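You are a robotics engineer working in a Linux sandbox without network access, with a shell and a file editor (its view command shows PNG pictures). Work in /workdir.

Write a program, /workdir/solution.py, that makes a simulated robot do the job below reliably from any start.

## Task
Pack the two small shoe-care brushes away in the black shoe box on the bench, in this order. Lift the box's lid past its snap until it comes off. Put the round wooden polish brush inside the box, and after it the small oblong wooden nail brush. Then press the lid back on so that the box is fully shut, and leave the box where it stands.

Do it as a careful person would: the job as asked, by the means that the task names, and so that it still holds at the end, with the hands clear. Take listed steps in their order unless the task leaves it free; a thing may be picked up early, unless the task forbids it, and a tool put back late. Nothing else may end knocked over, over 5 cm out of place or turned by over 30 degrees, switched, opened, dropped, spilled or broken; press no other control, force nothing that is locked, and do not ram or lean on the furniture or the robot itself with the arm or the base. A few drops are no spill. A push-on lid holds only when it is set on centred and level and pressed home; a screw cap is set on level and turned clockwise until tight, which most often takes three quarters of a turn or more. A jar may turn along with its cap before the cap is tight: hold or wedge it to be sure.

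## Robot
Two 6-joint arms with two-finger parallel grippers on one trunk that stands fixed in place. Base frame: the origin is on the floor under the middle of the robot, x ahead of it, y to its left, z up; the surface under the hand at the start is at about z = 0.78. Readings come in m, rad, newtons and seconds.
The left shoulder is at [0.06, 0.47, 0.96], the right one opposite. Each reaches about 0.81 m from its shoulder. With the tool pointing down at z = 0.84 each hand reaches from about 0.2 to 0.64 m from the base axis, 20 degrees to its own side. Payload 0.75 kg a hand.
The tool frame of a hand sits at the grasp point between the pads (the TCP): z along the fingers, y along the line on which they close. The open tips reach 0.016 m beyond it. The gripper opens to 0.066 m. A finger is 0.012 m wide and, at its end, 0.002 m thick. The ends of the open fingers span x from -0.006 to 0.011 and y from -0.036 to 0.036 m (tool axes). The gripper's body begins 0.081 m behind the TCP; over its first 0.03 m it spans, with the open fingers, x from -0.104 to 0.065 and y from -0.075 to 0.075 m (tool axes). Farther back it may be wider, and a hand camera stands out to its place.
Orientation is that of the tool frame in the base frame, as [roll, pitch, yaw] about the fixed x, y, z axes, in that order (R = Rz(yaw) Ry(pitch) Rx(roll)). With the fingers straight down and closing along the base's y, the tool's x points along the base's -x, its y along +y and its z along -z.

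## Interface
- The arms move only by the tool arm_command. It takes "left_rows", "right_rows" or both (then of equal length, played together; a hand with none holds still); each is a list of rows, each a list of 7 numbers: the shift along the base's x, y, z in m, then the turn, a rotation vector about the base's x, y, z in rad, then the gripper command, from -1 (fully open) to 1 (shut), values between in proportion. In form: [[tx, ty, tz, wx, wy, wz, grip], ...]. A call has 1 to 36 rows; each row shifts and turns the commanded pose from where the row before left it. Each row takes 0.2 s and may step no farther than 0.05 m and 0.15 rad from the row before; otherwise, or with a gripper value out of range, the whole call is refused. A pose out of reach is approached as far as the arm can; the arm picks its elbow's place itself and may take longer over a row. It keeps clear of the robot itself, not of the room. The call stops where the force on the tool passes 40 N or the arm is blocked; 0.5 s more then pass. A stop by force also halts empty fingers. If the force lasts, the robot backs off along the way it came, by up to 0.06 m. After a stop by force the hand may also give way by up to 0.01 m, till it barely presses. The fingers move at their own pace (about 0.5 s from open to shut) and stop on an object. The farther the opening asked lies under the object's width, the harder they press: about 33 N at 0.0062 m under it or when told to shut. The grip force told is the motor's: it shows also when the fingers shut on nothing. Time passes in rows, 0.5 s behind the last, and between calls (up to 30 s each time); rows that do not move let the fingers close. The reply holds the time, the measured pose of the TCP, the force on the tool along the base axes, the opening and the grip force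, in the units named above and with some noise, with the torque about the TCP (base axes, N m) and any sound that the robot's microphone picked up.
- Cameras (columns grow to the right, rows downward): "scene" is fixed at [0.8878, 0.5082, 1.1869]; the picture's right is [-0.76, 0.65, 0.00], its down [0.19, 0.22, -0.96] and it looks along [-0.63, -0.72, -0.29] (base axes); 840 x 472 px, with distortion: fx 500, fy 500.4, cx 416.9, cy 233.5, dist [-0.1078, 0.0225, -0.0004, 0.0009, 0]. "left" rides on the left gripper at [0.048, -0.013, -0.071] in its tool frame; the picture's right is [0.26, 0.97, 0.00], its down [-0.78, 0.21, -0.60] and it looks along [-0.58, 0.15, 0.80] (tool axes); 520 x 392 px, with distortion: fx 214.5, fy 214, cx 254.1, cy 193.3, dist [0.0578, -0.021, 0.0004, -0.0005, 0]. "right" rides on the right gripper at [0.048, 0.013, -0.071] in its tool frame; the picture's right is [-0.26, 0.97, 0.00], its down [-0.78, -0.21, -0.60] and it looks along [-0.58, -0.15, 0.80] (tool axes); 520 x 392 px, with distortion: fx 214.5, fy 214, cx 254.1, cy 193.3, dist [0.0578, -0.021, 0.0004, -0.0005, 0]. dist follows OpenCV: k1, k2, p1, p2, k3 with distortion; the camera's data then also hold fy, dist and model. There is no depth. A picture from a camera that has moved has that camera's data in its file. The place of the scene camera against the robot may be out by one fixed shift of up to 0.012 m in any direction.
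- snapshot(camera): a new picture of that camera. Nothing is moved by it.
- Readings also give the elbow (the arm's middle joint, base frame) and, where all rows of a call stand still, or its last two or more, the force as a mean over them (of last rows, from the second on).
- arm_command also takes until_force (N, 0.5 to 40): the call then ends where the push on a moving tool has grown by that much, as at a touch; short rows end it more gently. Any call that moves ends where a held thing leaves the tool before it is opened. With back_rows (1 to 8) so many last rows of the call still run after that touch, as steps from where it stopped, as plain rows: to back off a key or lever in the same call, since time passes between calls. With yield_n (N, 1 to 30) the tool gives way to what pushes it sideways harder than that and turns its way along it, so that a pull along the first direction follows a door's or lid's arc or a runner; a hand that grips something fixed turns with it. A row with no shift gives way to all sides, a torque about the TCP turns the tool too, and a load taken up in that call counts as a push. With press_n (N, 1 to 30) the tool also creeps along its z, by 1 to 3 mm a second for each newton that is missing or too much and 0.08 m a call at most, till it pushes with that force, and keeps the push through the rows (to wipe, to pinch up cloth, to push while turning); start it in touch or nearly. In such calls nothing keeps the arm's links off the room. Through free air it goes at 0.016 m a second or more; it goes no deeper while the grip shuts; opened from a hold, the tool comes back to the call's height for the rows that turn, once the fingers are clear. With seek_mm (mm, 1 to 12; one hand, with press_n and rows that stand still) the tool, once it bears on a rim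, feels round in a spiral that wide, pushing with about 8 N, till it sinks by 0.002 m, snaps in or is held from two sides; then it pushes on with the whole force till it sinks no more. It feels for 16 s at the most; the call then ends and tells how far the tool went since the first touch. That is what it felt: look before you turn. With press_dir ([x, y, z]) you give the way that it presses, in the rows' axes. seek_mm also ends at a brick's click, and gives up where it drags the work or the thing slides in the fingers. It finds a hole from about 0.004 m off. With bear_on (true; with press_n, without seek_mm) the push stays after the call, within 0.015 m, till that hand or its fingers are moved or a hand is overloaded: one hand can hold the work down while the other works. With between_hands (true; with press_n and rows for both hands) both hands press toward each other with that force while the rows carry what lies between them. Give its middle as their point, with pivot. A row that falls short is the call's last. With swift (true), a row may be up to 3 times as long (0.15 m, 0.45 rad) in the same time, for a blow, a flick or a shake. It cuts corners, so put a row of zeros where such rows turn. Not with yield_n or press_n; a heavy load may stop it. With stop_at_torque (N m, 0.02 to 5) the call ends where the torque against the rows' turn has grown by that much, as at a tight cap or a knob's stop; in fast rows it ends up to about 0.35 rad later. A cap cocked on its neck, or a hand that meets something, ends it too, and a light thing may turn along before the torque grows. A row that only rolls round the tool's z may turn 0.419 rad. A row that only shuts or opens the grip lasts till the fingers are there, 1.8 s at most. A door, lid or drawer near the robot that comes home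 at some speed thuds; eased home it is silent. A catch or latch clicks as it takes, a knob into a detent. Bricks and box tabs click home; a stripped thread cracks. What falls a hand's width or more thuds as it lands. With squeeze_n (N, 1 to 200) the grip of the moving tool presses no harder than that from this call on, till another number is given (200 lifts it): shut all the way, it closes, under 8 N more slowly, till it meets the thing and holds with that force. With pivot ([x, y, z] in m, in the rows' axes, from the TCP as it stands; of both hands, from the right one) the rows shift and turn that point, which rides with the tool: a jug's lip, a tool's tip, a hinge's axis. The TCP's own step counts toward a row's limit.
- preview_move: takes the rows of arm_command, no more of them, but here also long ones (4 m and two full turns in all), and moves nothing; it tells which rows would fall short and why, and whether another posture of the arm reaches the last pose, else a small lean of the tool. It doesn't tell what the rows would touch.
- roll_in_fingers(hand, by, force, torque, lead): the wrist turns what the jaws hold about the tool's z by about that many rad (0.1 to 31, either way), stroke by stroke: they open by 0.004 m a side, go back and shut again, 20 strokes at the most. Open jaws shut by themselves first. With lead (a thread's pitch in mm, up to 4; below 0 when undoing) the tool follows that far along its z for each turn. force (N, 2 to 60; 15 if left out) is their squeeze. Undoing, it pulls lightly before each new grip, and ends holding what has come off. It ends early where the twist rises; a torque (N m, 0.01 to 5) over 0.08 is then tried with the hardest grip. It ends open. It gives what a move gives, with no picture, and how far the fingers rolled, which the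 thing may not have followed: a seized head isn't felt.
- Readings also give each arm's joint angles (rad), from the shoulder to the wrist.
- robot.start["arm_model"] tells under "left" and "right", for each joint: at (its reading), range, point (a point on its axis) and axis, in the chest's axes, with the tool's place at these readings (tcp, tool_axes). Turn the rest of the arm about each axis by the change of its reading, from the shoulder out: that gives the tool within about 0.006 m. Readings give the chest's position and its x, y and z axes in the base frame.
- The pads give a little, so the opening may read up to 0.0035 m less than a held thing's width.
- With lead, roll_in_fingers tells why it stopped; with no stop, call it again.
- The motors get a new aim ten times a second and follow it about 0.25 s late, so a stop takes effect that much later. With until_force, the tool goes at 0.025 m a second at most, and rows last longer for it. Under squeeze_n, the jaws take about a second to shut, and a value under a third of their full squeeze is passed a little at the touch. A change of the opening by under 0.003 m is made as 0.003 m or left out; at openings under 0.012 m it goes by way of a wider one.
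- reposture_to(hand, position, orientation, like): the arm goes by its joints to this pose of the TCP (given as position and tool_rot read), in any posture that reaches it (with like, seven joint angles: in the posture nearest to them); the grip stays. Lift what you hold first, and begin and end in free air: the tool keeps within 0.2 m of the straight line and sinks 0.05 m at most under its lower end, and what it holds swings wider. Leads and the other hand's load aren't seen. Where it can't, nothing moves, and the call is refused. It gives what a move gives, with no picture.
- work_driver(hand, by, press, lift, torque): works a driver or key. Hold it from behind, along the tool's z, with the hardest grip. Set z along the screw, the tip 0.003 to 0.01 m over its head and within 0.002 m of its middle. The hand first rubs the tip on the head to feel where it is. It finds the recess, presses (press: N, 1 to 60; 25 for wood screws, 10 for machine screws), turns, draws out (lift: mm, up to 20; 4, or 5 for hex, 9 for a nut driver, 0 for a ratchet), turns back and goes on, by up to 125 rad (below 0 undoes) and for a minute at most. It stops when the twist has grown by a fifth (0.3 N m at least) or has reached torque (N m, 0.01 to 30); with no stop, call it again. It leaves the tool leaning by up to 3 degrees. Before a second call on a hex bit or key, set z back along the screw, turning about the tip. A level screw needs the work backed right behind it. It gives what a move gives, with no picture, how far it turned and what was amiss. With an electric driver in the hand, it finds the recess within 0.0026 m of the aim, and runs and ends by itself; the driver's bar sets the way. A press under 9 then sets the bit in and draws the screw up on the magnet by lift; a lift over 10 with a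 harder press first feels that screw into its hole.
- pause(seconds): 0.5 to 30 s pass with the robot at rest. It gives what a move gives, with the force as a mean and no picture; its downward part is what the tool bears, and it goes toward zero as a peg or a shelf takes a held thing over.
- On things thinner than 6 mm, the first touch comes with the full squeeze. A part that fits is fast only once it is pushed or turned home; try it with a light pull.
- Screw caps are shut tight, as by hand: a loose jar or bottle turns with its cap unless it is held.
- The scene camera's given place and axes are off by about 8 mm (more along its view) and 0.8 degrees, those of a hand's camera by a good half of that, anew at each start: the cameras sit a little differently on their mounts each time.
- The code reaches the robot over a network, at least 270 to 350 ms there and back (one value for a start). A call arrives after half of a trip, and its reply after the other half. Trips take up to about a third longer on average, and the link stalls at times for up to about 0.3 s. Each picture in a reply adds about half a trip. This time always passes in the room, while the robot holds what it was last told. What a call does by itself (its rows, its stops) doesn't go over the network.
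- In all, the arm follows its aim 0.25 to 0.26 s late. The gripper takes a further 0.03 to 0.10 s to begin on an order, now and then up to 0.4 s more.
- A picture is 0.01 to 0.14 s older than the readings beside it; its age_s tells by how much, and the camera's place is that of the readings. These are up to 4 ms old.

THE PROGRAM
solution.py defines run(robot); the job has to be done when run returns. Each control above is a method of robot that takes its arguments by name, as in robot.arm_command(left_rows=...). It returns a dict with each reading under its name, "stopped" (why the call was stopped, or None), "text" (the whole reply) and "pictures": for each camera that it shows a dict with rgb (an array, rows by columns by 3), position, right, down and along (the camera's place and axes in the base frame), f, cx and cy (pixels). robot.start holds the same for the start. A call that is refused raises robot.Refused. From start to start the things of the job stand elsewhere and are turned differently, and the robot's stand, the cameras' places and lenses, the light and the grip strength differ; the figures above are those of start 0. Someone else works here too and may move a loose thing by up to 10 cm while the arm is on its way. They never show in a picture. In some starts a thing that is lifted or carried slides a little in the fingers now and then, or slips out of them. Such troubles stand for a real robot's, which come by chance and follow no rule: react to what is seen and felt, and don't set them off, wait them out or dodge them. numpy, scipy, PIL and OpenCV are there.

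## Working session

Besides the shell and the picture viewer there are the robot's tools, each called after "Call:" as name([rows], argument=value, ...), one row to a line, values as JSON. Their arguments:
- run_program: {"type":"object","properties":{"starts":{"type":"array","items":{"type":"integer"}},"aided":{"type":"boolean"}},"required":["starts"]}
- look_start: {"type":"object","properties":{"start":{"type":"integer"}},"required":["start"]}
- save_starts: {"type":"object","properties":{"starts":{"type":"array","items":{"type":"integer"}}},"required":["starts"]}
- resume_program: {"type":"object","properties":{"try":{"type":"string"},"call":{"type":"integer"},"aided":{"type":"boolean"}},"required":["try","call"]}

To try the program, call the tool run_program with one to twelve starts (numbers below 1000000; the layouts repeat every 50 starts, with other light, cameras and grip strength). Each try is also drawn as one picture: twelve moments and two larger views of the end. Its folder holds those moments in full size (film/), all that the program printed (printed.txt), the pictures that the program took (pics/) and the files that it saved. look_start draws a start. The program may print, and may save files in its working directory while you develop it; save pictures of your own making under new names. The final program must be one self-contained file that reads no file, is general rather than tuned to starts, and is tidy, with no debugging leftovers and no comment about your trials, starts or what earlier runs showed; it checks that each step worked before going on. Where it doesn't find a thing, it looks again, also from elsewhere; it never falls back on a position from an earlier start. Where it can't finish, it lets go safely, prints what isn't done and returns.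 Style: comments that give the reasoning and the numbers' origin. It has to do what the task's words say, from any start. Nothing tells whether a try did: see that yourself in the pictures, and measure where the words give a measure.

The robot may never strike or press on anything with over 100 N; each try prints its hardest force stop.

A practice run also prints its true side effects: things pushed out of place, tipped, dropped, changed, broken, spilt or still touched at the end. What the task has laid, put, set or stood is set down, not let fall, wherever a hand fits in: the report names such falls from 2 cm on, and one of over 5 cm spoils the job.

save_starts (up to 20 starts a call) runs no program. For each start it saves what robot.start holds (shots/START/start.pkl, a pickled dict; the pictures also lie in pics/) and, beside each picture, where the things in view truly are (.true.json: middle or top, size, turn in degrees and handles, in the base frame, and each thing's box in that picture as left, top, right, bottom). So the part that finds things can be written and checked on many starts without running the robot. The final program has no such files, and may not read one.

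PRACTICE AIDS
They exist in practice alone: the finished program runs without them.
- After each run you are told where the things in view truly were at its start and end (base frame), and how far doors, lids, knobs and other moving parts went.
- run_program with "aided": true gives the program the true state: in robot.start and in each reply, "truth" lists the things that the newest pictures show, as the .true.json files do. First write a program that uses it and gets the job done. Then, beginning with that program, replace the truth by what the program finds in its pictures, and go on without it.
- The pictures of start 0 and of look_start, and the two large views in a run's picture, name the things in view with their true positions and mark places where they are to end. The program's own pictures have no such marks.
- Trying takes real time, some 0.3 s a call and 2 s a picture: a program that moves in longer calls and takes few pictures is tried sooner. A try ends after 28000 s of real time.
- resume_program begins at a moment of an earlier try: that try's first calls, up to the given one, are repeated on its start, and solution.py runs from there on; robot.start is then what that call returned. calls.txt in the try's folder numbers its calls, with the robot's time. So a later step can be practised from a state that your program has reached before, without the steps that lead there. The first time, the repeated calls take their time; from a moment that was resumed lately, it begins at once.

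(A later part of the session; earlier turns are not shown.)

```bash
cd /workdir; wc -l src/*.py dev/wrap.py; cat src/a_geom.py src/b_arm.py
```

```text
   69 src/a_geom.py
  200 src/b_arm.py
  241 src/c_view.py
   33 src/d_things.py
  136 src/e_brush.py
  116 src/f_plan.py
  130 src/g_eyes.py
  248 src/h_job.py
   74 dev/wrap.py
 1247 total
import itertools
from collections import namedtuple

import cv2
import numpy as np
from scipy.ndimage import gaussian_filter1d
from scipy.spatial.transform import Rotation

X, Y, Z = np.eye(3)


def unit(v):
    return np.asarray(v, float) / np.linalg.norm(v)


def units(vectors):
    return vectors / np.linalg.norm(vectors, axis=-1, keepdims=True)


def dots(a, b):
    return np.sum(a * b, -1)


def turn(axis, degrees):
    return Rotation.from_rotvec(unit(axis) * np.radians(degrees)).as_matrix()


def exp(rotvec):
    return Rotation.from_rotvec(rotvec).as_matrix()


def log(matrix):
    return Rotation.from_matrix(matrix).as_rotvec()


class Pose:
    """A rigid frame: origin p, axes in the columns of R."""

    def __init__(self, p=(0, 0, 0), R=np.eye(3)):
        self.p, self.R = np.array(p, float), np.array(R, float)

    def __mul__(self, other):
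        return Pose(self.at(other.p), self.R @ other.R)

    def at(self, points):
        return np.asarray(points, float) @ self.R.T + self.p

    def inverse(self):
        return Pose(-self.p @ self.R, self.R.T)

    def shifted(self, shift):
        return Pose(self.p + shift, self.R)

    def turned(self, R, about):
        return Pose(about + R @ (self.p - about), R @ self.R)

    def plus(self, step):
        """step: a shift and a rotation vector about the origin, both in the outer axes."""
        return Pose(self.p + step[:3], exp(step[3:]) @ self.R)

    def minus(self, other):
        return np.r_[self.p - other.p, log(self.R @ other.R.T)]


def tool_axes(fingers, closing):
    """Tool orientation from the way the fingers point (z) and the line they close on (y)."""
    z = unit(fingers)
    y = unit(np.asarray(closing, float) - z * np.dot(closing, z))
    return np.c_[np.cross(y, z), y, z]


# ---------------------------------------------------------------- arms

FULL_OPENING = 0.066
TIP = np.array([0.0045, 0, 0.016])          # midway between the ends of the fingers, in tool axes
DOWN = tool_axes(-Z, Y)
# The wrist gets 0.606 m from the shoulder; an arm stretched that far can no longer be steered.
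REACH = 0.594
# A joint stands still until its command leads it by this much (rad, shoulder to wrist);
# measured by turning each joint to and fro in small steps.
DEAD_BAND = np.array([0.003, 0.019, 0.008, 0.005, 0.006, 0.006])
STIFFNESS = np.array([135, 350, 450, 100, 180, 60])     # N m a radian, from pressing on the bench
STIR = 0.003           # a joint's turn (rad) over which the lead swings to its other side


class Arm:
    """One arm: kinematics, and commands that lead the wanted pose by the joints' friction."""

    def __init__(self, side, start):
        self.side = side
        model = start["arm_model"][side]
        chest = Pose(start["chest position"], np.array(start["chest axes"]).T)
        self.joints = [j for j, axis in enumerate(model["axis"]) if any(axis)]
        self.axes = [unit(chest.R @ model["axis"][j]) for j in self.joints]
        self.points = [chest.at(model["point"][j]) for j in self.joints]
        self.q_model = np.array(model["at"])[self.joints]
        self.limits = np.array(model["range"])[self.joints].T
        self.tool_model = chest * Pose(model["tcp"], exp(log(np.array(model["tool_axes"]).T)))
        self.shoulder, self.wrist = self.points[1], self.tool_model.inverse().at(self.points[4])
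        self.read(start)
        self.command = self.reading
        self.sag = np.zeros(6)       # what the command leads by beyond friction, learnt on the way
        self.offset = np.zeros(6)    # true joint angles minus read ones, as the cameras show them
        self.push = np.zeros(3)      # force asked for
        self.gap = FULL_OPENING      # opening asked for

    def read(self, reply):
        value = lambda name: np.array(reply[f"{self.side}_{name}"], float)
        self.reading = Pose(value("position"), Rotation.from_euler("xyz", value("tool_rot")).as_matrix())
        self.q = value("joint angles")[self.joints]
        self.opening = float(value("opening"))
        self.grip_force = float(value("gripper_force"))
        self.force = value("contact_force")
        self.J = self.forward(self.q)[1]

    @property
    def pose(self):
        return self.reading.plus(self.J @ self.offset)

    def forward(self, q):
        """Tool pose and Jacobian at joint angles q."""
        link, axes, points = Pose(), [], []
        for axis, point, angle in zip(self.axes, self.points, q - self.q_model):
            axes.append(link.R @ axis)
            points.append(link.at(point))
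            link = link * Pose().turned(exp(axis * angle), point)
        tool = link * self.tool_model
        return tool, np.c_[np.cross(axes, tool.p - np.array(points)), axes].T

    def solve(self, pose, q):
        """Joint angles near q for a pose, their Jacobian, and whether they reach it."""
        for _ in range(30):
            tool, J = self.forward(q)
            miss = pose.minus(tool)
            if np.abs(miss).max() < 1e-4:
                return q, J, bool(np.all((q > self.limits[0] + 0.1) & (q < self.limits[1] - 0.1)))
            q = q + np.clip(np.linalg.solve(J.T @ J + 1e-5 * np.eye(6), J.T @ miss), -0.3, 0.3)
            q[2] = max(q[2], 0.1)                           # the elbow bends one way only
            q[5] = (q[5] + np.pi) % (2 * np.pi) - np.pi     # the hand rolls half a turn either way
        return q, J, False

    def stretch(self, p, R):
        """Distance from shoulder to wrist for tool positions p and orientation R."""
        return np.linalg.norm(p + R @ self.wrist - self.shoulder, axis=-1)

    def within_reach(self, pose):
        """The pose, with the fingers leaning away from the shoulder as far as is needed."""
        axis = np.cross(pose.R[:, 2], pose.p - self.shoulder)
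        for _ in range(80):
            if self.stretch(pose.p, pose.R) <= REACH:
                break
            pose = Pose(pose.p, turn(axis, 0.5) @ pose.R)
        return pose

    def route(self, *goals):
        """Straight ways to the goals, on which the hand turns as its joints' ranges allow."""
        path, q, p = [], self.q, self.pose.p
        for goal in map(self.within_reach, goals):
            q_goal = self.solve(goal, q)[0]
            n = int(np.abs(q_goal - q).max() / 0.6) + 1
            path += [Pose(p + (goal.p - p) * k / n, self.forward(q + (q_goal - q) * k / n)[0].R)
                     for k in range(1, n)] + [goal]
            q, p = q_goal, goal.p
        return path

    def commands(self, path, push):
        """Commanded poses that make the hand follow the true poses of `path`.

        Each joint's command is put a dead band ahead of it on the side toward which it has to
        turn, and farther by what the force `push` takes, which sets in evenly along the path.
        """
        q, J, _ = self.solve(self.reading, self.q)
        lead = np.linalg.lstsq(J, self.command.minus(self.reading), rcond=1e-3)[0] - self.sag
        lead = np.clip(lead - self.push @ J[:3] / STIFFNESS, -DEAD_BAND, DEAD_BAND)
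        result = []
        for pose, force in zip(path, np.linspace(self.push, push, len(path) + 1)[1:]):
            pose = self.within_reach(pose)
            J = self.solve(pose.plus(-J @ self.offset), q)[1]
            pose = self.within_reach(pose.plus(-J @ self.offset))
            q_next, J, _ = self.solve(pose, q)
            lead = np.clip(lead + 2 * DEAD_BAND * (q_next - q) / STIR, -DEAD_BAND, DEAD_BAND)
            q = q_next
            result.append(pose.plus(J @ (lead + self.sag + force @ J[:3] / STIFFNESS)))
        self.lead, self.push = lead, np.array(push, float)
        return result

    def learn_sag(self):
        """After a move through free air, what the command leads by beyond friction is sag."""
        J = self.forward(self.q)[1]
        sag = np.linalg.lstsq(J, self.command.minus(self.reading), rcond=1e-3)[0] - self.lead
        self.sag += 0.7 * (np.clip(sag, -0.05, 0.05) - self.sag)


def between(start, goals, step, swing, least=1):
    """Poses from start through the goals, at most `step` m and `swing` rad apart."""
    path = []
    for goal in goals:
        way = goal.minus(start)
        n = max(int(max(np.linalg.norm(way[:3]) / step, np.linalg.norm(way[3:]) / swing)) + 1, least)
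        path += [start.plus(way * k / n) for k in range(1, n + 1)]
        start = goal
    return path


class Stopped(Exception):
    """A move was stopped by force or by a blocked arm."""


class Body:
    """Both arms, moved along paths of true poses."""

    def __init__(self, robot):
        self.robot = robot
        self.left, self.right = Arm("left", robot.start), Arm("right", robot.start)
        self.arms = (self.left, self.right)
        self.reply = robot.start

    def take(self, reply):
        self.reply = reply
        for arm in self.arms:
            arm.read(reply)

    def play(self, commands, rest=0, **options):
        """Send commanded poses, one list for each arm that moves."""
        rows = {}
        for arm, poses in commands.items():
            # Rows are limited to 0.05 m and 0.15 rad.
            poses = between(arm.command, poses, 0.048, 0.145)
            grip = float(np.clip(1 - 2 * arm.gap / FULL_OPENING, -1, 1))
            rows[arm] = [[*map(float, b.minus(a)), grip] for a, b in zip([arm.command] + poses, poses)]
            arm.command = poses[-1]
        count = max(map(len, rows.values())) + rest
        for own in rows.values():
            own += [[0.0] * 6 + own[-1][6:]] * (count - len(own))
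        for k in range(0, count, 36):
            self.take(self.robot.arm_command(
                **{f"{arm.side}_rows": own[k:k + 36] for arm, own in rows.items()}, **options))
            if self.reply["stopped"] or "as far as the arm can" in self.reply["text"]:
                for arm in rows:
                    arm.command, arm.push = arm.reading, np.zeros(3)
                raise Stopped(self.reply["stopped"] or "out of reach")

    def move(self, goals, step=0.03, swing=0.11, least=1, push=None, touching=False, rest=0, **options):
        """Move arms through their goals ({arm: pose or poses}), `step` m and `swing` rad a row."""
        commands = {}
        for arm, poses in goals.items():
            path = between(arm.pose, poses if isinstance(poses, list) else [poses], step, swing, least)
            commands[arm] = arm.commands(path, (push or {}).get(arm, np.zeros(3)))
        self.play(commands, rest, **options)
        if not (touching or push):
            for arm in goals:
                arm.learn_sag()

    def settle(self, goals, within=0.0015, **options):
        """Move, then correct until the readings agree with the goals."""
        self.move(goals, **options)
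        ends = {arm: arm.within_reach(poses[-1] if isinstance(poses, list) else poses)
                for arm, poses in goals.items()}
        for _ in range(3):
            # A turn counts as the shift it gives 0.15 m away.
            off = {arm: pose for arm, pose in ends.items()
                   if np.linalg.norm(pose.minus(arm.pose) * [1, 1, 1, .15, .15, .15]) > within}
            if not off:
                break
            self.move(off)

    def set_gap(self, arm, gap, **options):
        arm.gap = gap
        self.play({arm: [arm.command]}, rest=2, **options)
```

```bash
cd /workdir; cat src/c_view.py src/d_things.py
```

```text
# ---------------------------------------------------------------- pictures

def camera_frame(picture):
    axes = np.array([picture["right"], picture["down"], picture["along"]]).T
    return Pose(picture["position"], exp(log(axes)))


class View:
    """A picture, taken by a camera (x right, y down, z along) that is mounted on a frame."""

    def __init__(self, picture, pose, mount=Pose()):
        self.pose, self.mount = pose, mount
        self.K = np.array([[picture["f"], 0, picture["cx"]],
                           [0, picture.get("fy", picture["f"]), picture["cy"]], [0, 0, 1]], float)
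        self.dist = np.array(picture.get("dist", np.zeros(5)), float)
        self.rgb = cv2.GaussianBlur(picture["rgb"].astype(np.float32), (0, 0), 0.8)
        self.free = np.ones(self.rgb.shape[:2], np.uint8)      # 0 where the fingers are
        # Bench and card are brown, 30 levels or more redder than blue even in shadow, and the
        # room's walls are bright; the box and the fingers are colourless and dark.
        red, blue = self.rgb[..., 0], self.rgb[..., 2]
        self.brown = np.clip((red - blue - 8) / (0.15 * red + 35), 0, 1)
        self.light = (self.brown + np.clip((self.rgb.max(-1) - 30) / 160, 0, 1)) / 2

    @property
    def camera(self):
        return self.pose * self.mount

    def pixels(self, points):
        x, y, z = np.moveaxis(self.camera.inverse().at(points), -1, 0)
        x, y = x / np.maximum(z, 1e-3), y / np.maximum(z, 1e-3)
        k1, k2, p1, p2, k3 = self.dist
        r2 = np.minimum(x * x + y * y, 2.6)     # past the picture's corners the polynomial folds back
        k = 1 + r2 * (k1 + r2 * (k2 + r2 * k3))
        dx, dy = np.clip(x, -2, 2), np.clip(y, -2, 2)
        bent = np.stack([x * k + 2 * p1 * dx * dy + p2 * (r2 + 2 * dx * dx),
                         y * k + p1 * (r2 + 2 * dy * dy) + 2 * p2 * dx * dy], -1)
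        return np.clip(bent * np.diag(self.K)[:2] + self.K[:2, 2], -3000, 3000)

    def on_level(self, pixels, z):
        """The points at height z that these pixels show."""
        flat = cv2.undistortPoints(np.array(pixels, float).reshape(-1, 1, 2), self.K, self.dist)[:, 0]
        rays = np.c_[flat, np.ones(len(flat))] @ self.camera.R.T
        return self.camera.p + rays * (z - self.camera.p[2]) / np.minimum(rays[:, 2:], -0.05)

    def sample(self, image, points):
        """Values of an image at an array of points, and where they are in free view."""
        u, v = np.moveaxis(self.pixels(points).astype(np.float32), -1, 0)
        seen = cv2.remap(self.free, u, v, cv2.INTER_NEAREST, borderValue=0) > 0
        return cv2.remap(image, u, v, cv2.INTER_LINEAR, borderMode=cv2.BORDER_REPLICATE), seen

    def cover(self, block, margin):
        """Take a block's outline, and a margin of pixels round it, out of the free view."""
        points = np.concatenate([np.linspace(*block.corners[[a, b]], 12) for a, b, *_ in EDGES])
        ahead = (points - self.camera.p) @ self.camera.R[:, 2] > 0.004
        if ahead.any():
            hull = cv2.convexHull(self.pixels(points[ahead]).astype(np.int32))
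            cv2.fillConvexPoly(self.free, hull, 0)
            cv2.polylines(self.free, [hull], True, 0, 2 * margin)


# Corner 4i+2j+k of a block lies on side i, j, k of its three axes; face 2a+s is side s of axis a.
SIDES = np.array([[i >> 2 & 1, i >> 1 & 1, i & 1] for i in range(8)])
FACES = [np.flatnonzero(SIDES[:, face // 2] == face % 2) for face in range(6)]
EDGES = [(*np.intersect1d(FACES[f], FACES[g]), f, g) for f in range(6) for g in range(f // 2 * 2 + 2, 6)]
BOTTOM, TOP = 4, 5


class Block:
    """A convex body with six flat faces. All edges but the bottom ones are rounded by `radius`."""

    def __init__(self, corners, radius=0.0, open_top=False):
        self.corners, self.radius, self.open_top = np.array(corners), radius, open_top
        self.middle = self.corners.mean(0)
        a, b, c, d = self.corners[FACES].transpose(1, 0, 2)
        normals = units(np.cross(d - a, c - b))
        self.normals = normals * np.sign(dots(normals, a - self.middle))[:, None]
        self.levels = dots(self.normals, a)

    def distance(self, points):
        """How far points lie outside (a little too small near the edges), below zero inside."""
        return (points @ self.normals.T - self.levels).max(-1)

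    def entry(self, points, eye):
        """The face by which the line of sight to each point enters the block, or -1."""
        rate = (points - eye) @ self.normals.T
        at = (self.levels - self.normals @ eye) / np.where(np.abs(rate) < 1e-9, 1e-9, rate)
        enters, leaves = np.where(rate < 0, at, 0), np.where(rate >= 0, at, 1)
        return np.where(enters.max(-1) < leaves.min(-1).clip(None, 1), enters.argmax(-1), -1)

    def hides(self, points, eye):
        return self.entry(points, eye) >= 0

    def backs(self, points, eye):
        """Whether these lines of sight end on the block's black outside."""
        face = self.entry(points, eye)
        return (face >= 0) & ((face != TOP) | (not self.open_top))

    def outline(self, eye, spacing):
        """Points of the outline seen from `eye`, about `spacing` rad apart, and their way out.

        With an open top the rim's near side counts, where the black wall ends on brown card.
        """
        facing = self.normals @ eye > self.levels
        facing[TOP] &= not self.open_top
        points, outs = [np.zeros((0, 3))], [np.zeros((0, 3))]
        for a, b, f, g in EDGES:
            if facing[f] != facing[g]:
                a, b = self.corners[[a, b]]
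                line = np.linspace(a, b, 100)
                angle = np.cumsum(np.linalg.norm(np.diff(units(line - eye), axis=0), axis=1))
                line = line[np.searchsorted(angle, np.arange(spacing / 2, angle[-1] - spacing / 4, spacing))]
                out = units(np.cross(b - a, line - eye))
                out *= np.sign(out @ (self.normals[f] + self.normals[g]))[:, None]
                rounding = self.radius * (BOTTOM not in (f, g))
                points.append(line + rounding * (out - self.normals[f] - self.normals[g]))
                outs.append(out)
        return np.concatenate(points), np.concatenate(outs)


def cuboid(size, middle=(0, 0, 0)):
    return (SIDES - 0.5) * size + middle


class Thing:
    """A black thing: blocks fixed in a frame, each given as (corners, radius, open top)."""

    def __init__(self, pose, *parts):
        self.pose, self.parts = pose, parts

    def blocks(self):
        return [Block(self.pose.at(corners), radius, open_top) for corners, radius, open_top in self.parts]


def edge_strengths(view, things, reach):
    """Search across the things' outlines, `reach` pixels to either side, for dark-to-light edges.

    Returns for each outline point its thing, the point, its way out scaled to pixels a metre,
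    the edge's strength at each offset, and whether the point itself is in free view.
    """
    eye, focal = view.camera.p, view.K[0, 0]
    blocks = [(thing, block) for thing in things for block in thing.blocks()]
    owners, points, outs = [], [], []
    for thing, block in blocks:
        own, out = block.outline(eye, 6 / focal)
        # Against another black block an outline does not show.
        beside = eye + 50 * (units(own - eye) + out * 2.5 / focal)
        shows = np.ones(len(own), bool)
        for _, other in blocks:
            if other is not block:
                shows &= ~other.hides(own, eye) & ~other.backs(beside, eye)
        owners += [thing] * shows.sum()
        points.append(own[shows])
        outs.append(out[shows])
    points, outs = np.concatenate(points), np.concatenate(outs)
    if not len(points):
        return [], points, outs, np.zeros((0, 2 * reach + 1)), np.zeros(0, bool)
    metres = np.linalg.norm(points - eye, axis=1, keepdims=True) / focal
    offsets = np.arange(-reach - 3, reach + 4)[:, None]
    light, seen = view.sample(view.light, points[:, None] + offsets * (outs * metres)[:, None])
    inner, outer = (light[:, :-6] + light[:, 1:-5] + light[:, 2:-4]) / 3, \
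        (light[:, 4:-2] + light[:, 5:-1] + light[:, 6:]) / 3
    seen = seen[:, :-6] & seen[:, 6:]
    strength = (outer - inner) * np.clip(2 - 3 * inner, 0, 1) * seen
    return owners, points, outs / metres, strength.clip(0), seen[:, reach]


def best_shift(rates, strengths, state, reach, random):
    """The change of state that puts most of the outline on edges.

    Far from the answer the nearest edge is often the wrong one, so many states are tried at
    once, narrowing in on the best. Only changes that move the outline visibly are tried.
    """
    _, sizes, ways = np.linalg.svd(rates / np.sqrt(len(rates)), full_matrices=False)
    ways = ways[:max(1, np.sum(sizes > 0.5))]
    mean = np.zeros(len(ways))
    root = np.diag(np.minimum(1.3, 0.45 * reach / sizes[:len(ways)]))
    for width in reach * np.array([0.16, 0.12, 0.09, 0.07, 0.05]):
        soft = cv2.dilate(strengths.clip(0, 0.3).astype(np.float32), np.ones((1, int(width) | 1)))
        soft = np.pad(gaussian_filter1d(soft, width / 2, axis=1), ((0, 0), (1, 1)))
        tries = mean + random.standard_normal((2000, len(ways))) @ root
        at = np.rint(tries @ ways @ rates.T).astype(int).clip(-reach - 1, reach + 1) + reach + 1
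        total = tries @ ways + state
        best = tries[np.argsort(0.1 * dots(total, total) - soft[np.arange(len(rates)), at].sum(1))[:80]]
        mean = best.mean(0)
        root = 1.2 * np.linalg.cholesky(np.atleast_2d(np.cov(best.T)) + 1e-6 * np.eye(len(ways))).T
    return mean @ ways


Fit = namedtuple("Fit", "state covariance hits shares")


def fit_outlines(views, things, movers):
    """Shift and turn views and things until the outlines lie on the pictures' edges.

    `movers` gives for each view or thing that may move a matrix that makes its shift and turn
    out of a common state, whose parts are expected to be 0 +- 1. The result holds for each
    thing the number of outline points on an edge, and their share of those in free view.
    """
    starts = {mover: mover.pose for mover in movers}
    size = len(next(iter(movers.values())).T)
    state, information = np.zeros(size), np.eye(size)
    random = np.random.default_rng(0)
    for reach in (50, 20, 6, 3, 3):
        owners, rates, strengths, seen = [], [], [], []
        for view in views:
            own, points, outs, strength, free = edge_strengths(view, things, reach)
            rate = np.zeros((len(own), size))
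            for mover, matrix in movers.items():
                sign = np.array([(mover is owner) - (mover is view) for owner in own])
                rate += np.c_[outs, np.cross(points - mover.pose.p, outs)] @ matrix * sign[:, None]
            owners += own
            rates.append(rate)
            strengths.append(strength)
            seen.append(free)
        rates, strengths, seen = map(np.concatenate, (rates, strengths, seen))
        useful = strengths.max(1) > 0.05
        if useful.sum() < 3:
            return Fit(state, np.eye(size), dict.fromkeys(things, 0), dict.fromkeys(things, 0.0))
        if reach > 10:
            step = best_shift(rates[useful], strengths[useful], state, reach, random)
        else:
            at = strengths.argmax(1).clip(1, 2 * reach - 1)
            before, peak, after = (strengths[np.arange(len(at)), at + k] for k in (-1, 0, 1))
            offset = at - reach + (before - after) / np.minimum(2 * (before + after - 2 * peak), -1e-3)
            found = (peak > 0.1) & (peak >= before) & (peak >= after)
            step = np.zeros(size)
            for _ in range(5):
                # Neighbouring points share their errors, so each counts as 2 pixels uncertain.
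                weight = found / (1 + ((offset - rates @ step) * 3 / reach) ** 2) / 2 ** 2
                information = (rates.T * weight) @ rates + np.eye(size)
                step = np.linalg.solve(information, (rates.T * weight) @ offset - state)
        state = state + step
        for mover, matrix in movers.items():
            mover.pose = starts[mover].plus(matrix @ state)
    on_edge = found & (np.abs(offset - rates @ step) < 1.5)
    own = {thing: np.array([owner is thing for owner in owners]) for thing in things}
    hits = {thing: int(np.sum(on_edge & own[thing])) for thing in things}
    shares = {thing: hits[thing] / max(np.sum((seen | on_edge) & own[thing]), 1) for thing in things}
    return Fit(state, np.linalg.inv(information), hits, shares)


# ---------------------------------------------------------------- what the things look like

BENCH = 0.78
BOX = np.array([0.191, 0.311, 0.116])       # across, along, high
LID = np.array([0.199, 0.319, 0.036])
SHUT = Pose([0, 0, 0.102])                  # middle of the shut lid over the box's foot
BOX_PART = (cuboid(BOX, [0, 0, BOX[2] / 2]), 0.0, True)
LID_PART = (cuboid(LID), 0.004, False)
SHUT_PARTS = BOX_PART, (cuboid(LID, SHUT.p), 0.004, False)

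# Sections through a finger, fitted to its outline in the hand cameras: z, then the range of
# x, then the range of y beyond half the opening (tool axes).
FINGER = [(0.016, -0.0002, 0.0092, 0.0, 0.002), (-0.02, -0.0126, 0.0166, 0.0033, 0.0172),
          (-0.065, -0.027, 0.030, 0.005, 0.034)]


def finger_parts(opening, piece):
    sections = FINGER[piece:piece + 2]
    return [(np.array([[sections[k][1 + i], side * (opening / 2 + sections[k][3 + j]), sections[k][0]]
                       for i, j, k in SIDES]), 0.0, False) for side in (-1, 1)]


def span(x, y, z):
    return np.array([[x[i], y[j], z[k]] for i, j, k in SIDES])


# The hand behind the fingers (tool axes): rail, camera, housing, wrist.
HAND = [span((-0.025, 0.025), (-0.075, 0.075), (-0.076, -0.095)),
        span((0.025, 0.065), (-0.026, 0.026), (-0.069, -0.09)),
        span((-0.106, -0.05), (-0.03, 0.03), (-0.083, -0.11)),
        span((-0.03, 0.03), (-0.03, 0.03), (-0.095, -0.16))]
```

```bash
cd /workdir; cat src/e_brush.py src/f_plan.py
```

```text
# ---------------------------------------------------------------- finding the brushes

def rings(profile, stretch=(0.0, 0.0)):
    """Points on rings (height, radius), each pulled apart by `stretch` into a rounded oblong."""
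    angles = (np.arange(16) + 0.5) * np.pi / 8
    ways = np.c_[np.cos(angles), np.sin(angles)]
    return np.concatenate([np.c_[ways * radius + np.sign(ways) * stretch, np.full(16, z)] for z, radius in profile])


class Brush:
    """A brush: convex pieces of wood, its bristles, its long axis, and the ways it can rest.

    Each way is given as a tilt, the points at which it can then be gripped, and its width there.
    """

    def __init__(self, name, wood, bristles, axis, ways):
        self.name, self.wood, self.axis = name, wood, axis
        self.points = np.concatenate([*wood, bristles])
        self.middle = np.array([0, 0, self.points[:, 2].max() / 2])
        self.rests = [Rest(Pose(-R @ self.middle * [1, 1, 0] - Z * (self.points @ R[2]).min(), R), grips, width)
                      for R, grips, width in ways]


Rest = namedtuple("Rest", "pose grips width")
ROUND = Brush("round polish brush",
              [rings([(0.019, 0.022), (0.027, 0.022), (0.032, 0.0115)]),
               rings([(0.036, 0.0115), (0.052, 0.0165), (0.061, 0.011)])],
              rings([(0.0, 0.020)]), Z,
              [(np.eye(3), [(0, 0, 0.049)], 0.033), (turn(Y, 95), [(0.003, 0, 0.022)], 0.044)])
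NAIL = Brush("nail brush",
             [rings([(0.016, 0.009), (0.019, 0.010), (0.031, 0.010), (0.034, 0.007)], (0.0375, 0.008))],
             rings([(0.0, 0.005)], (0.034, 0.008)), X,
             [(turn(X, roll), [(x, 0, z) for x in (0, -0.015, 0.015, -0.028, 0.028)], 0.036)
              for roll, z in ((0, 0.024), (90, 0.017), (180, 0.022))])


def woodiness(view):
    """How much each pixel looks like the brushes' wood (0 to 1), and where the bench shows.

    That wood is yellower than the bench by 0.08 or more in hue, against a grain of 0.015. The
    bench's own hue drifts with brightness and saturation, and a little from plank to plank.
    """
    red, green, blue = np.moveaxis(view.rgb, -1, 0)
    brown = (red - blue > 14 + 0.07 * red) & (red + 4 > green) & (green > blue) & (view.free > 0)
    if brown.sum() < 3000:
        return np.zeros(brown.shape, np.float32), brown
    # The floor is yellowish too, but greyer than wood that is not overexposed.
    saturation = 1 - blue / (red + 1)
    brown &= (saturation > 0.62 * np.percentile(saturation[brown], 60)) | (red > 235)
    hue = (green - blue) / np.maximum(red - blue, 1)
    terms = [np.clip(term, *np.percentile(term[brown], [4, 96])) for term in (green / 255, saturation)]
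    terms = np.stack([np.ones_like(hue), *terms], -1)
    A, b = terms[brown][::11], hue[brown][::11]
    miss = b - np.median(b)
    for _ in range(4):
        weight = 1 / (1 + (miss / 0.03) ** 2)
        drift = np.linalg.lstsq(A * weight[:, None], b * weight, rcond=None)[0]
        miss = b - A @ drift
    yellow = (hue - terms @ drift).astype(np.float32)
    plain = (brown & (np.abs(yellow) < 0.04)).astype(np.float32)
    yellow -= cv2.GaussianBlur(yellow * plain, (0, 0), 20) / (cv2.GaussianBlur(plain, (0, 0), 20) + 0.05)
    return cv2.GaussianBlur(np.clip(yellow / 0.08, 0, 1) * brown, (0, 0), 0.7), brown & (yellow < 0.05)


def wood_outline(view, brush, pose):
    mask = np.zeros(view.free.shape, np.uint8)
    for piece in brush.wood:
        corners = cv2.convexHull(np.rint(view.pixels(pose.at(piece)) * 16).astype(np.int32))
        cv2.fillConvexPoly(mask, corners, 1, shift=4)
    return mask


def climb(score, start, steps):
    """Coordinate search for the best score, with ever shorter steps."""
    at, best = np.array(start, float), score(start)
    for shrink in (1, 2, 4, 8):
        for _ in range(6):
            before = best
            for step in np.vstack([np.diag(steps), -np.diag(steps)]) / shrink:
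                value = score(at + step)
                if value > best:
                    at, best = at + step, value
            if best == before:
                break
    return best, at


Find = namedtuple("Find", "brush rest pose contrast visible")


def find_brushes(view, allowed):
    """Fit both brushes, in each resting pose, to every yellow patch at an allowed place."""
    wood, bench = woodiness(view)
    # Bristles that point at the camera, and the knot in the knob, leave holes in a patch.
    patches = cv2.morphologyEx((wood > 0.55).astype(np.uint8), cv2.MORPH_OPEN, np.ones((3, 3)))
    patches = cv2.findContours(patches, cv2.RETR_EXTERNAL, cv2.CHAIN_APPROX_NONE)[0]
    filled = cv2.drawContours(np.zeros_like(wood), patches, -1, 0.7, cv2.FILLED)
    wood = np.maximum(wood, filled)
    gain = (wood - 0.45) * view.free
    finds = []
    for patch in sorted(patches, key=cv2.contourArea, reverse=True)[:12]:
        spots = view.on_level(patch[:, 0], BENCH + 0.03)
        if not (2e-4 < cv2.contourArea(spots[:, :2].astype(np.float32)) < 9e-3 and allowed(spots.mean(0))):
            continue
        # One patch may be both brushes, so look at what the first fit leaves over.
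        for _ in range(2):
            left_over = gain[patch[:, 0, 1], patch[:, 0, 0]] > 0
            if left_over.mean() < 0.25:
                break
            fits = []
            for brush in (ROUND, NAIL):
                for k, rest in enumerate(brush.rests):
                    def pose(at, rest=rest):
                        return Pose([at[0], at[1], BENCH], turn(Z, at[2])) * rest.pose

                    def score(at, brush=brush):
                        return cv2.mean(gain * wood_outline(view, brush, rest, pose(at)))[0]

                    start = max(([*spots[left_over].mean(0)[:2], yaw] for yaw in range(0, 360, 20)), key=score)
                    best, at = climb(score, start, [0.006, 0.006, 10])
                    # A brush stands on its bristles unless another pose fits clearly better.
                    fits.append((best * (0.88 if k else 1), brush, rest, pose(at)))
            _, brush, rest, pose = max(fits, key=lambda fit: fit[0])
            mask = wood_outline(view, brush, pose)
            size = int(np.sqrt(mask.sum()) / 10) + 1
            grown = [cv2.dilate(mask, np.ones((2 * k + 1, 2 * k + 1))) for k in (size, 3 * size)]
            around = (grown[1] - grown[0]) & view.free
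            contrast = cv2.mean(wood, mask & view.free)[0] - cv2.mean(wood, around)[0]
            visible = view.sample(wood, pose.at(np.concatenate(brush.wood))[None])[1].mean()
            # A shoe's insole is as yellow, but has no bench round it.
            if contrast > 0.35 and cv2.mean(bench.astype(np.uint8), around)[0] > 0.4:
                finds.append(Find(brush, rest, pose, contrast, visible))
            gain[grown[0] > 0] = 0
    return finds


# ---------------------------------------------------------------- where to grip and to set down

PAD = np.array([0.004, 0, 0.007])           # the part of the finger pads that grips a brush
WALL = 0.003                                # thickness of the box's walls and floor


def hand_points(opening):
    """Points about 9 mm apart on the hand's surface."""
    points = []
    for corners in HAND + [part[0] for piece in (0, 1) for part in finger_parts(opening, piece)]:
        steps = [np.linspace(0, 1, int(np.linalg.norm(corners[0] - corners[k]) / 0.009) + 2) for k in (4, 2, 1)]
        shares = np.stack(np.meshgrid(*steps), -1).reshape(-1, 1, 3)
        shares = shares[((shares == 0) | (shares == 1)).any((1, 2))]
        points.append(np.where(SIDES, shares, 1 - shares).prod(-1) @ corners)
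    return np.concatenate(points)


class Ground:
    """The bench with the open box, and with posts (x, y, radius, top) for what else stands there."""

    def __init__(self, box, posts):
        self.box, self.posts = box, posts

    def lowest(self, points, spots, margin):
        """How low a body can come straight down over each spot, keeping `margin` to the sides.

        `points` (..., 3) are the body's, from its origin; `spots` (..., 2) are for that origin.
        """
        xy = points[..., :2] + spots[..., None, :]
        beyond = (np.abs((xy - self.box.p[:2]) @ self.box.R[:2, :2]) - BOX[:2] / 2).max(-1)
        heights = BENCH + np.where(beyond > margin, 0, np.where(beyond < -WALL - margin, WALL, BOX[2] + margin / 2))
        for x, y, radius, top in self.posts:
            near = np.hypot(xy[..., 0] - x, xy[..., 1] - y) < radius + margin
            heights = np.where(near, np.maximum(heights, top), heights)
        return (heights - points[..., 2]).max(-1)


def posts_for(brush, pose):
    """Posts that cover a brush."""
    points = pose.at(brush.points)
    spine = pose.at(brush.middle + np.outer([-0.03, 0, 0.03], brush.axis))
    return [(x, y, 0.022, points[:, 2].max()) for x, y in np.unique(spine[:, :2].round(3), axis=0)]


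def leaning(yaw, forward, sideways):
    return turn(Z, yaw) @ DOWN @ turn(Y, forward) @ turn(X, sideways)


def rolls_freely(arm, p, R):
    """Whether the hand's roll stays clear of its stop, half a turn from the camera facing the arm."""
    return (p - arm.shoulder)[..., :2] @ unit(R[:2, 0]) < 0.85 * np.linalg.norm((p - arm.shoulder)[..., :2], axis=-1)


class Places:
    """The hand poses over the box that the arm reaches, each as low as the hand itself fits."""

    def __init__(self, arm, ground, opening):
        self.ground = ground
        grid = np.mgrid[-0.06:0.061:0.01, -0.1:0.121:0.01, 0:1].reshape(3, -1).T
        spots, points, found = ground.box.at(grid) + 0.06 * Z, hand_points(opening), []
        for yaw, forward, sideways in itertools.product(range(0, 360, 15), range(-30, 31, 10), (-15, 0, 15)):
            R = leaning(yaw, forward, sideways)
            near = spots[(arm.stretch(spots, R) < REACH - 0.004) & rolls_freely(arm, spots, R)]
            # The spots nearest to the arm's limit lie deepest in the box; more are of no use.
            near = near[np.argsort(-arm.stretch(near, R))[:40]]
            turned = points @ R.T
            for margin in (0.007, 0.013):
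                heights = ground.lowest(turned[turned[:, 2] < BOX[2]], near[:, :2], margin)
                penalty = 0.0001 * (abs(forward) + 2 * abs(sideways)) + 0.013 - margin
                found += [(spot[:2], R, z, margin, penalty) for spot, z in zip(near, heights)]
        found.sort(key=lambda place: place[2] + place[4])
        self.spots, self.R, self.heights, self.margins, self.penalties = map(np.array, zip(*found[:1500]))

    def best(self, brush, held):
        """Cost and hand pose for setting down a brush that lies at `held` in the tool frame.

        The cost is how far its middle sinks when let go (m), plus small charges for awkwardness.
        """
        points = np.swapaxes(self.R @ held.at(brush.points[::3]).T, 1, 2)
        heights = np.maximum(self.heights, self.ground.lowest(points, self.spots, 0.008))
        middles = self.R @ held.at(brush.middle)
        fall = heights + middles[:, 2] - (BENCH + WALL + brush.middle[2])
        tilt = np.degrees(np.arccos(np.clip((self.R @ held.R[:, 2])[:, 2], -1, 1)))
        # The round brush topples when it lands aslant; the nail brush just settles.
        cost = fall.clip(0) + self.penalties + np.minimum(tilt, 45) * (0.0008 if brush is ROUND else 0.00005)
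        k = cost.argmin()
        return cost[k], Pose([*self.spots[k], heights[k]], self.R[k])


def best_grip(arm, find, ground, places):
    """The hand pose that grips a brush clear of everything and lets it be set down best."""
    axis = find.pose.R @ find.brush.axis
    heading = np.degrees(np.arctan2(axis[1], axis[0]))
    yaws = range(0, 360, 20) if abs(axis[2]) > 0.9 else (heading, heading + 180)
    points, options = hand_points(min(find.rest.width + 0.024, FULL_OPENING)), []
    for grip, forward, sideways in itertools.product(find.rest.grips, range(-30, 31, 10), (-12, 0, 12)):
        setting_down = None
        for yaw in yaws:
            R = leaning(yaw, forward, sideways)
            hand = Pose(find.pose.at(grip) - R @ PAD, R)
            # The look before the grip is taken from 0.05 m farther back.
            stretch = max(arm.stretch(hand.p, R), arm.stretch(hand.p + 0.05 * Z, R))
            if stretch > REACH - 0.004 or not rolls_freely(arm, hand.p, R):
                continue
            margins = [m for m in (0.005, 0.01, 0.02) if ground.lowest(points @ R.T, hand.p[:2], m) < hand.p[2]]
            if not margins:
                continue
            if setting_down is None or len(yaws) == 2:
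                setting_down = places.best(find.brush, hand.inverse() * find.pose)[0]
            off_middle = np.linalg.norm((find.pose.at(grip) - find.pose.at(find.brush.middle))[:2])
            options.append((setting_down + 0.0001 * abs(forward) + 0.0005 * abs(sideways) + 0.15 * off_middle
                            + 0.6 * (0.02 - max(margins)) + 0.2 * max(stretch - 0.57, 0)
                            + 0.001 * np.linalg.norm(log(R @ arm.pose.R.T)), hand))
    return min(options, key=lambda option: option[0])[1] if options else None
```

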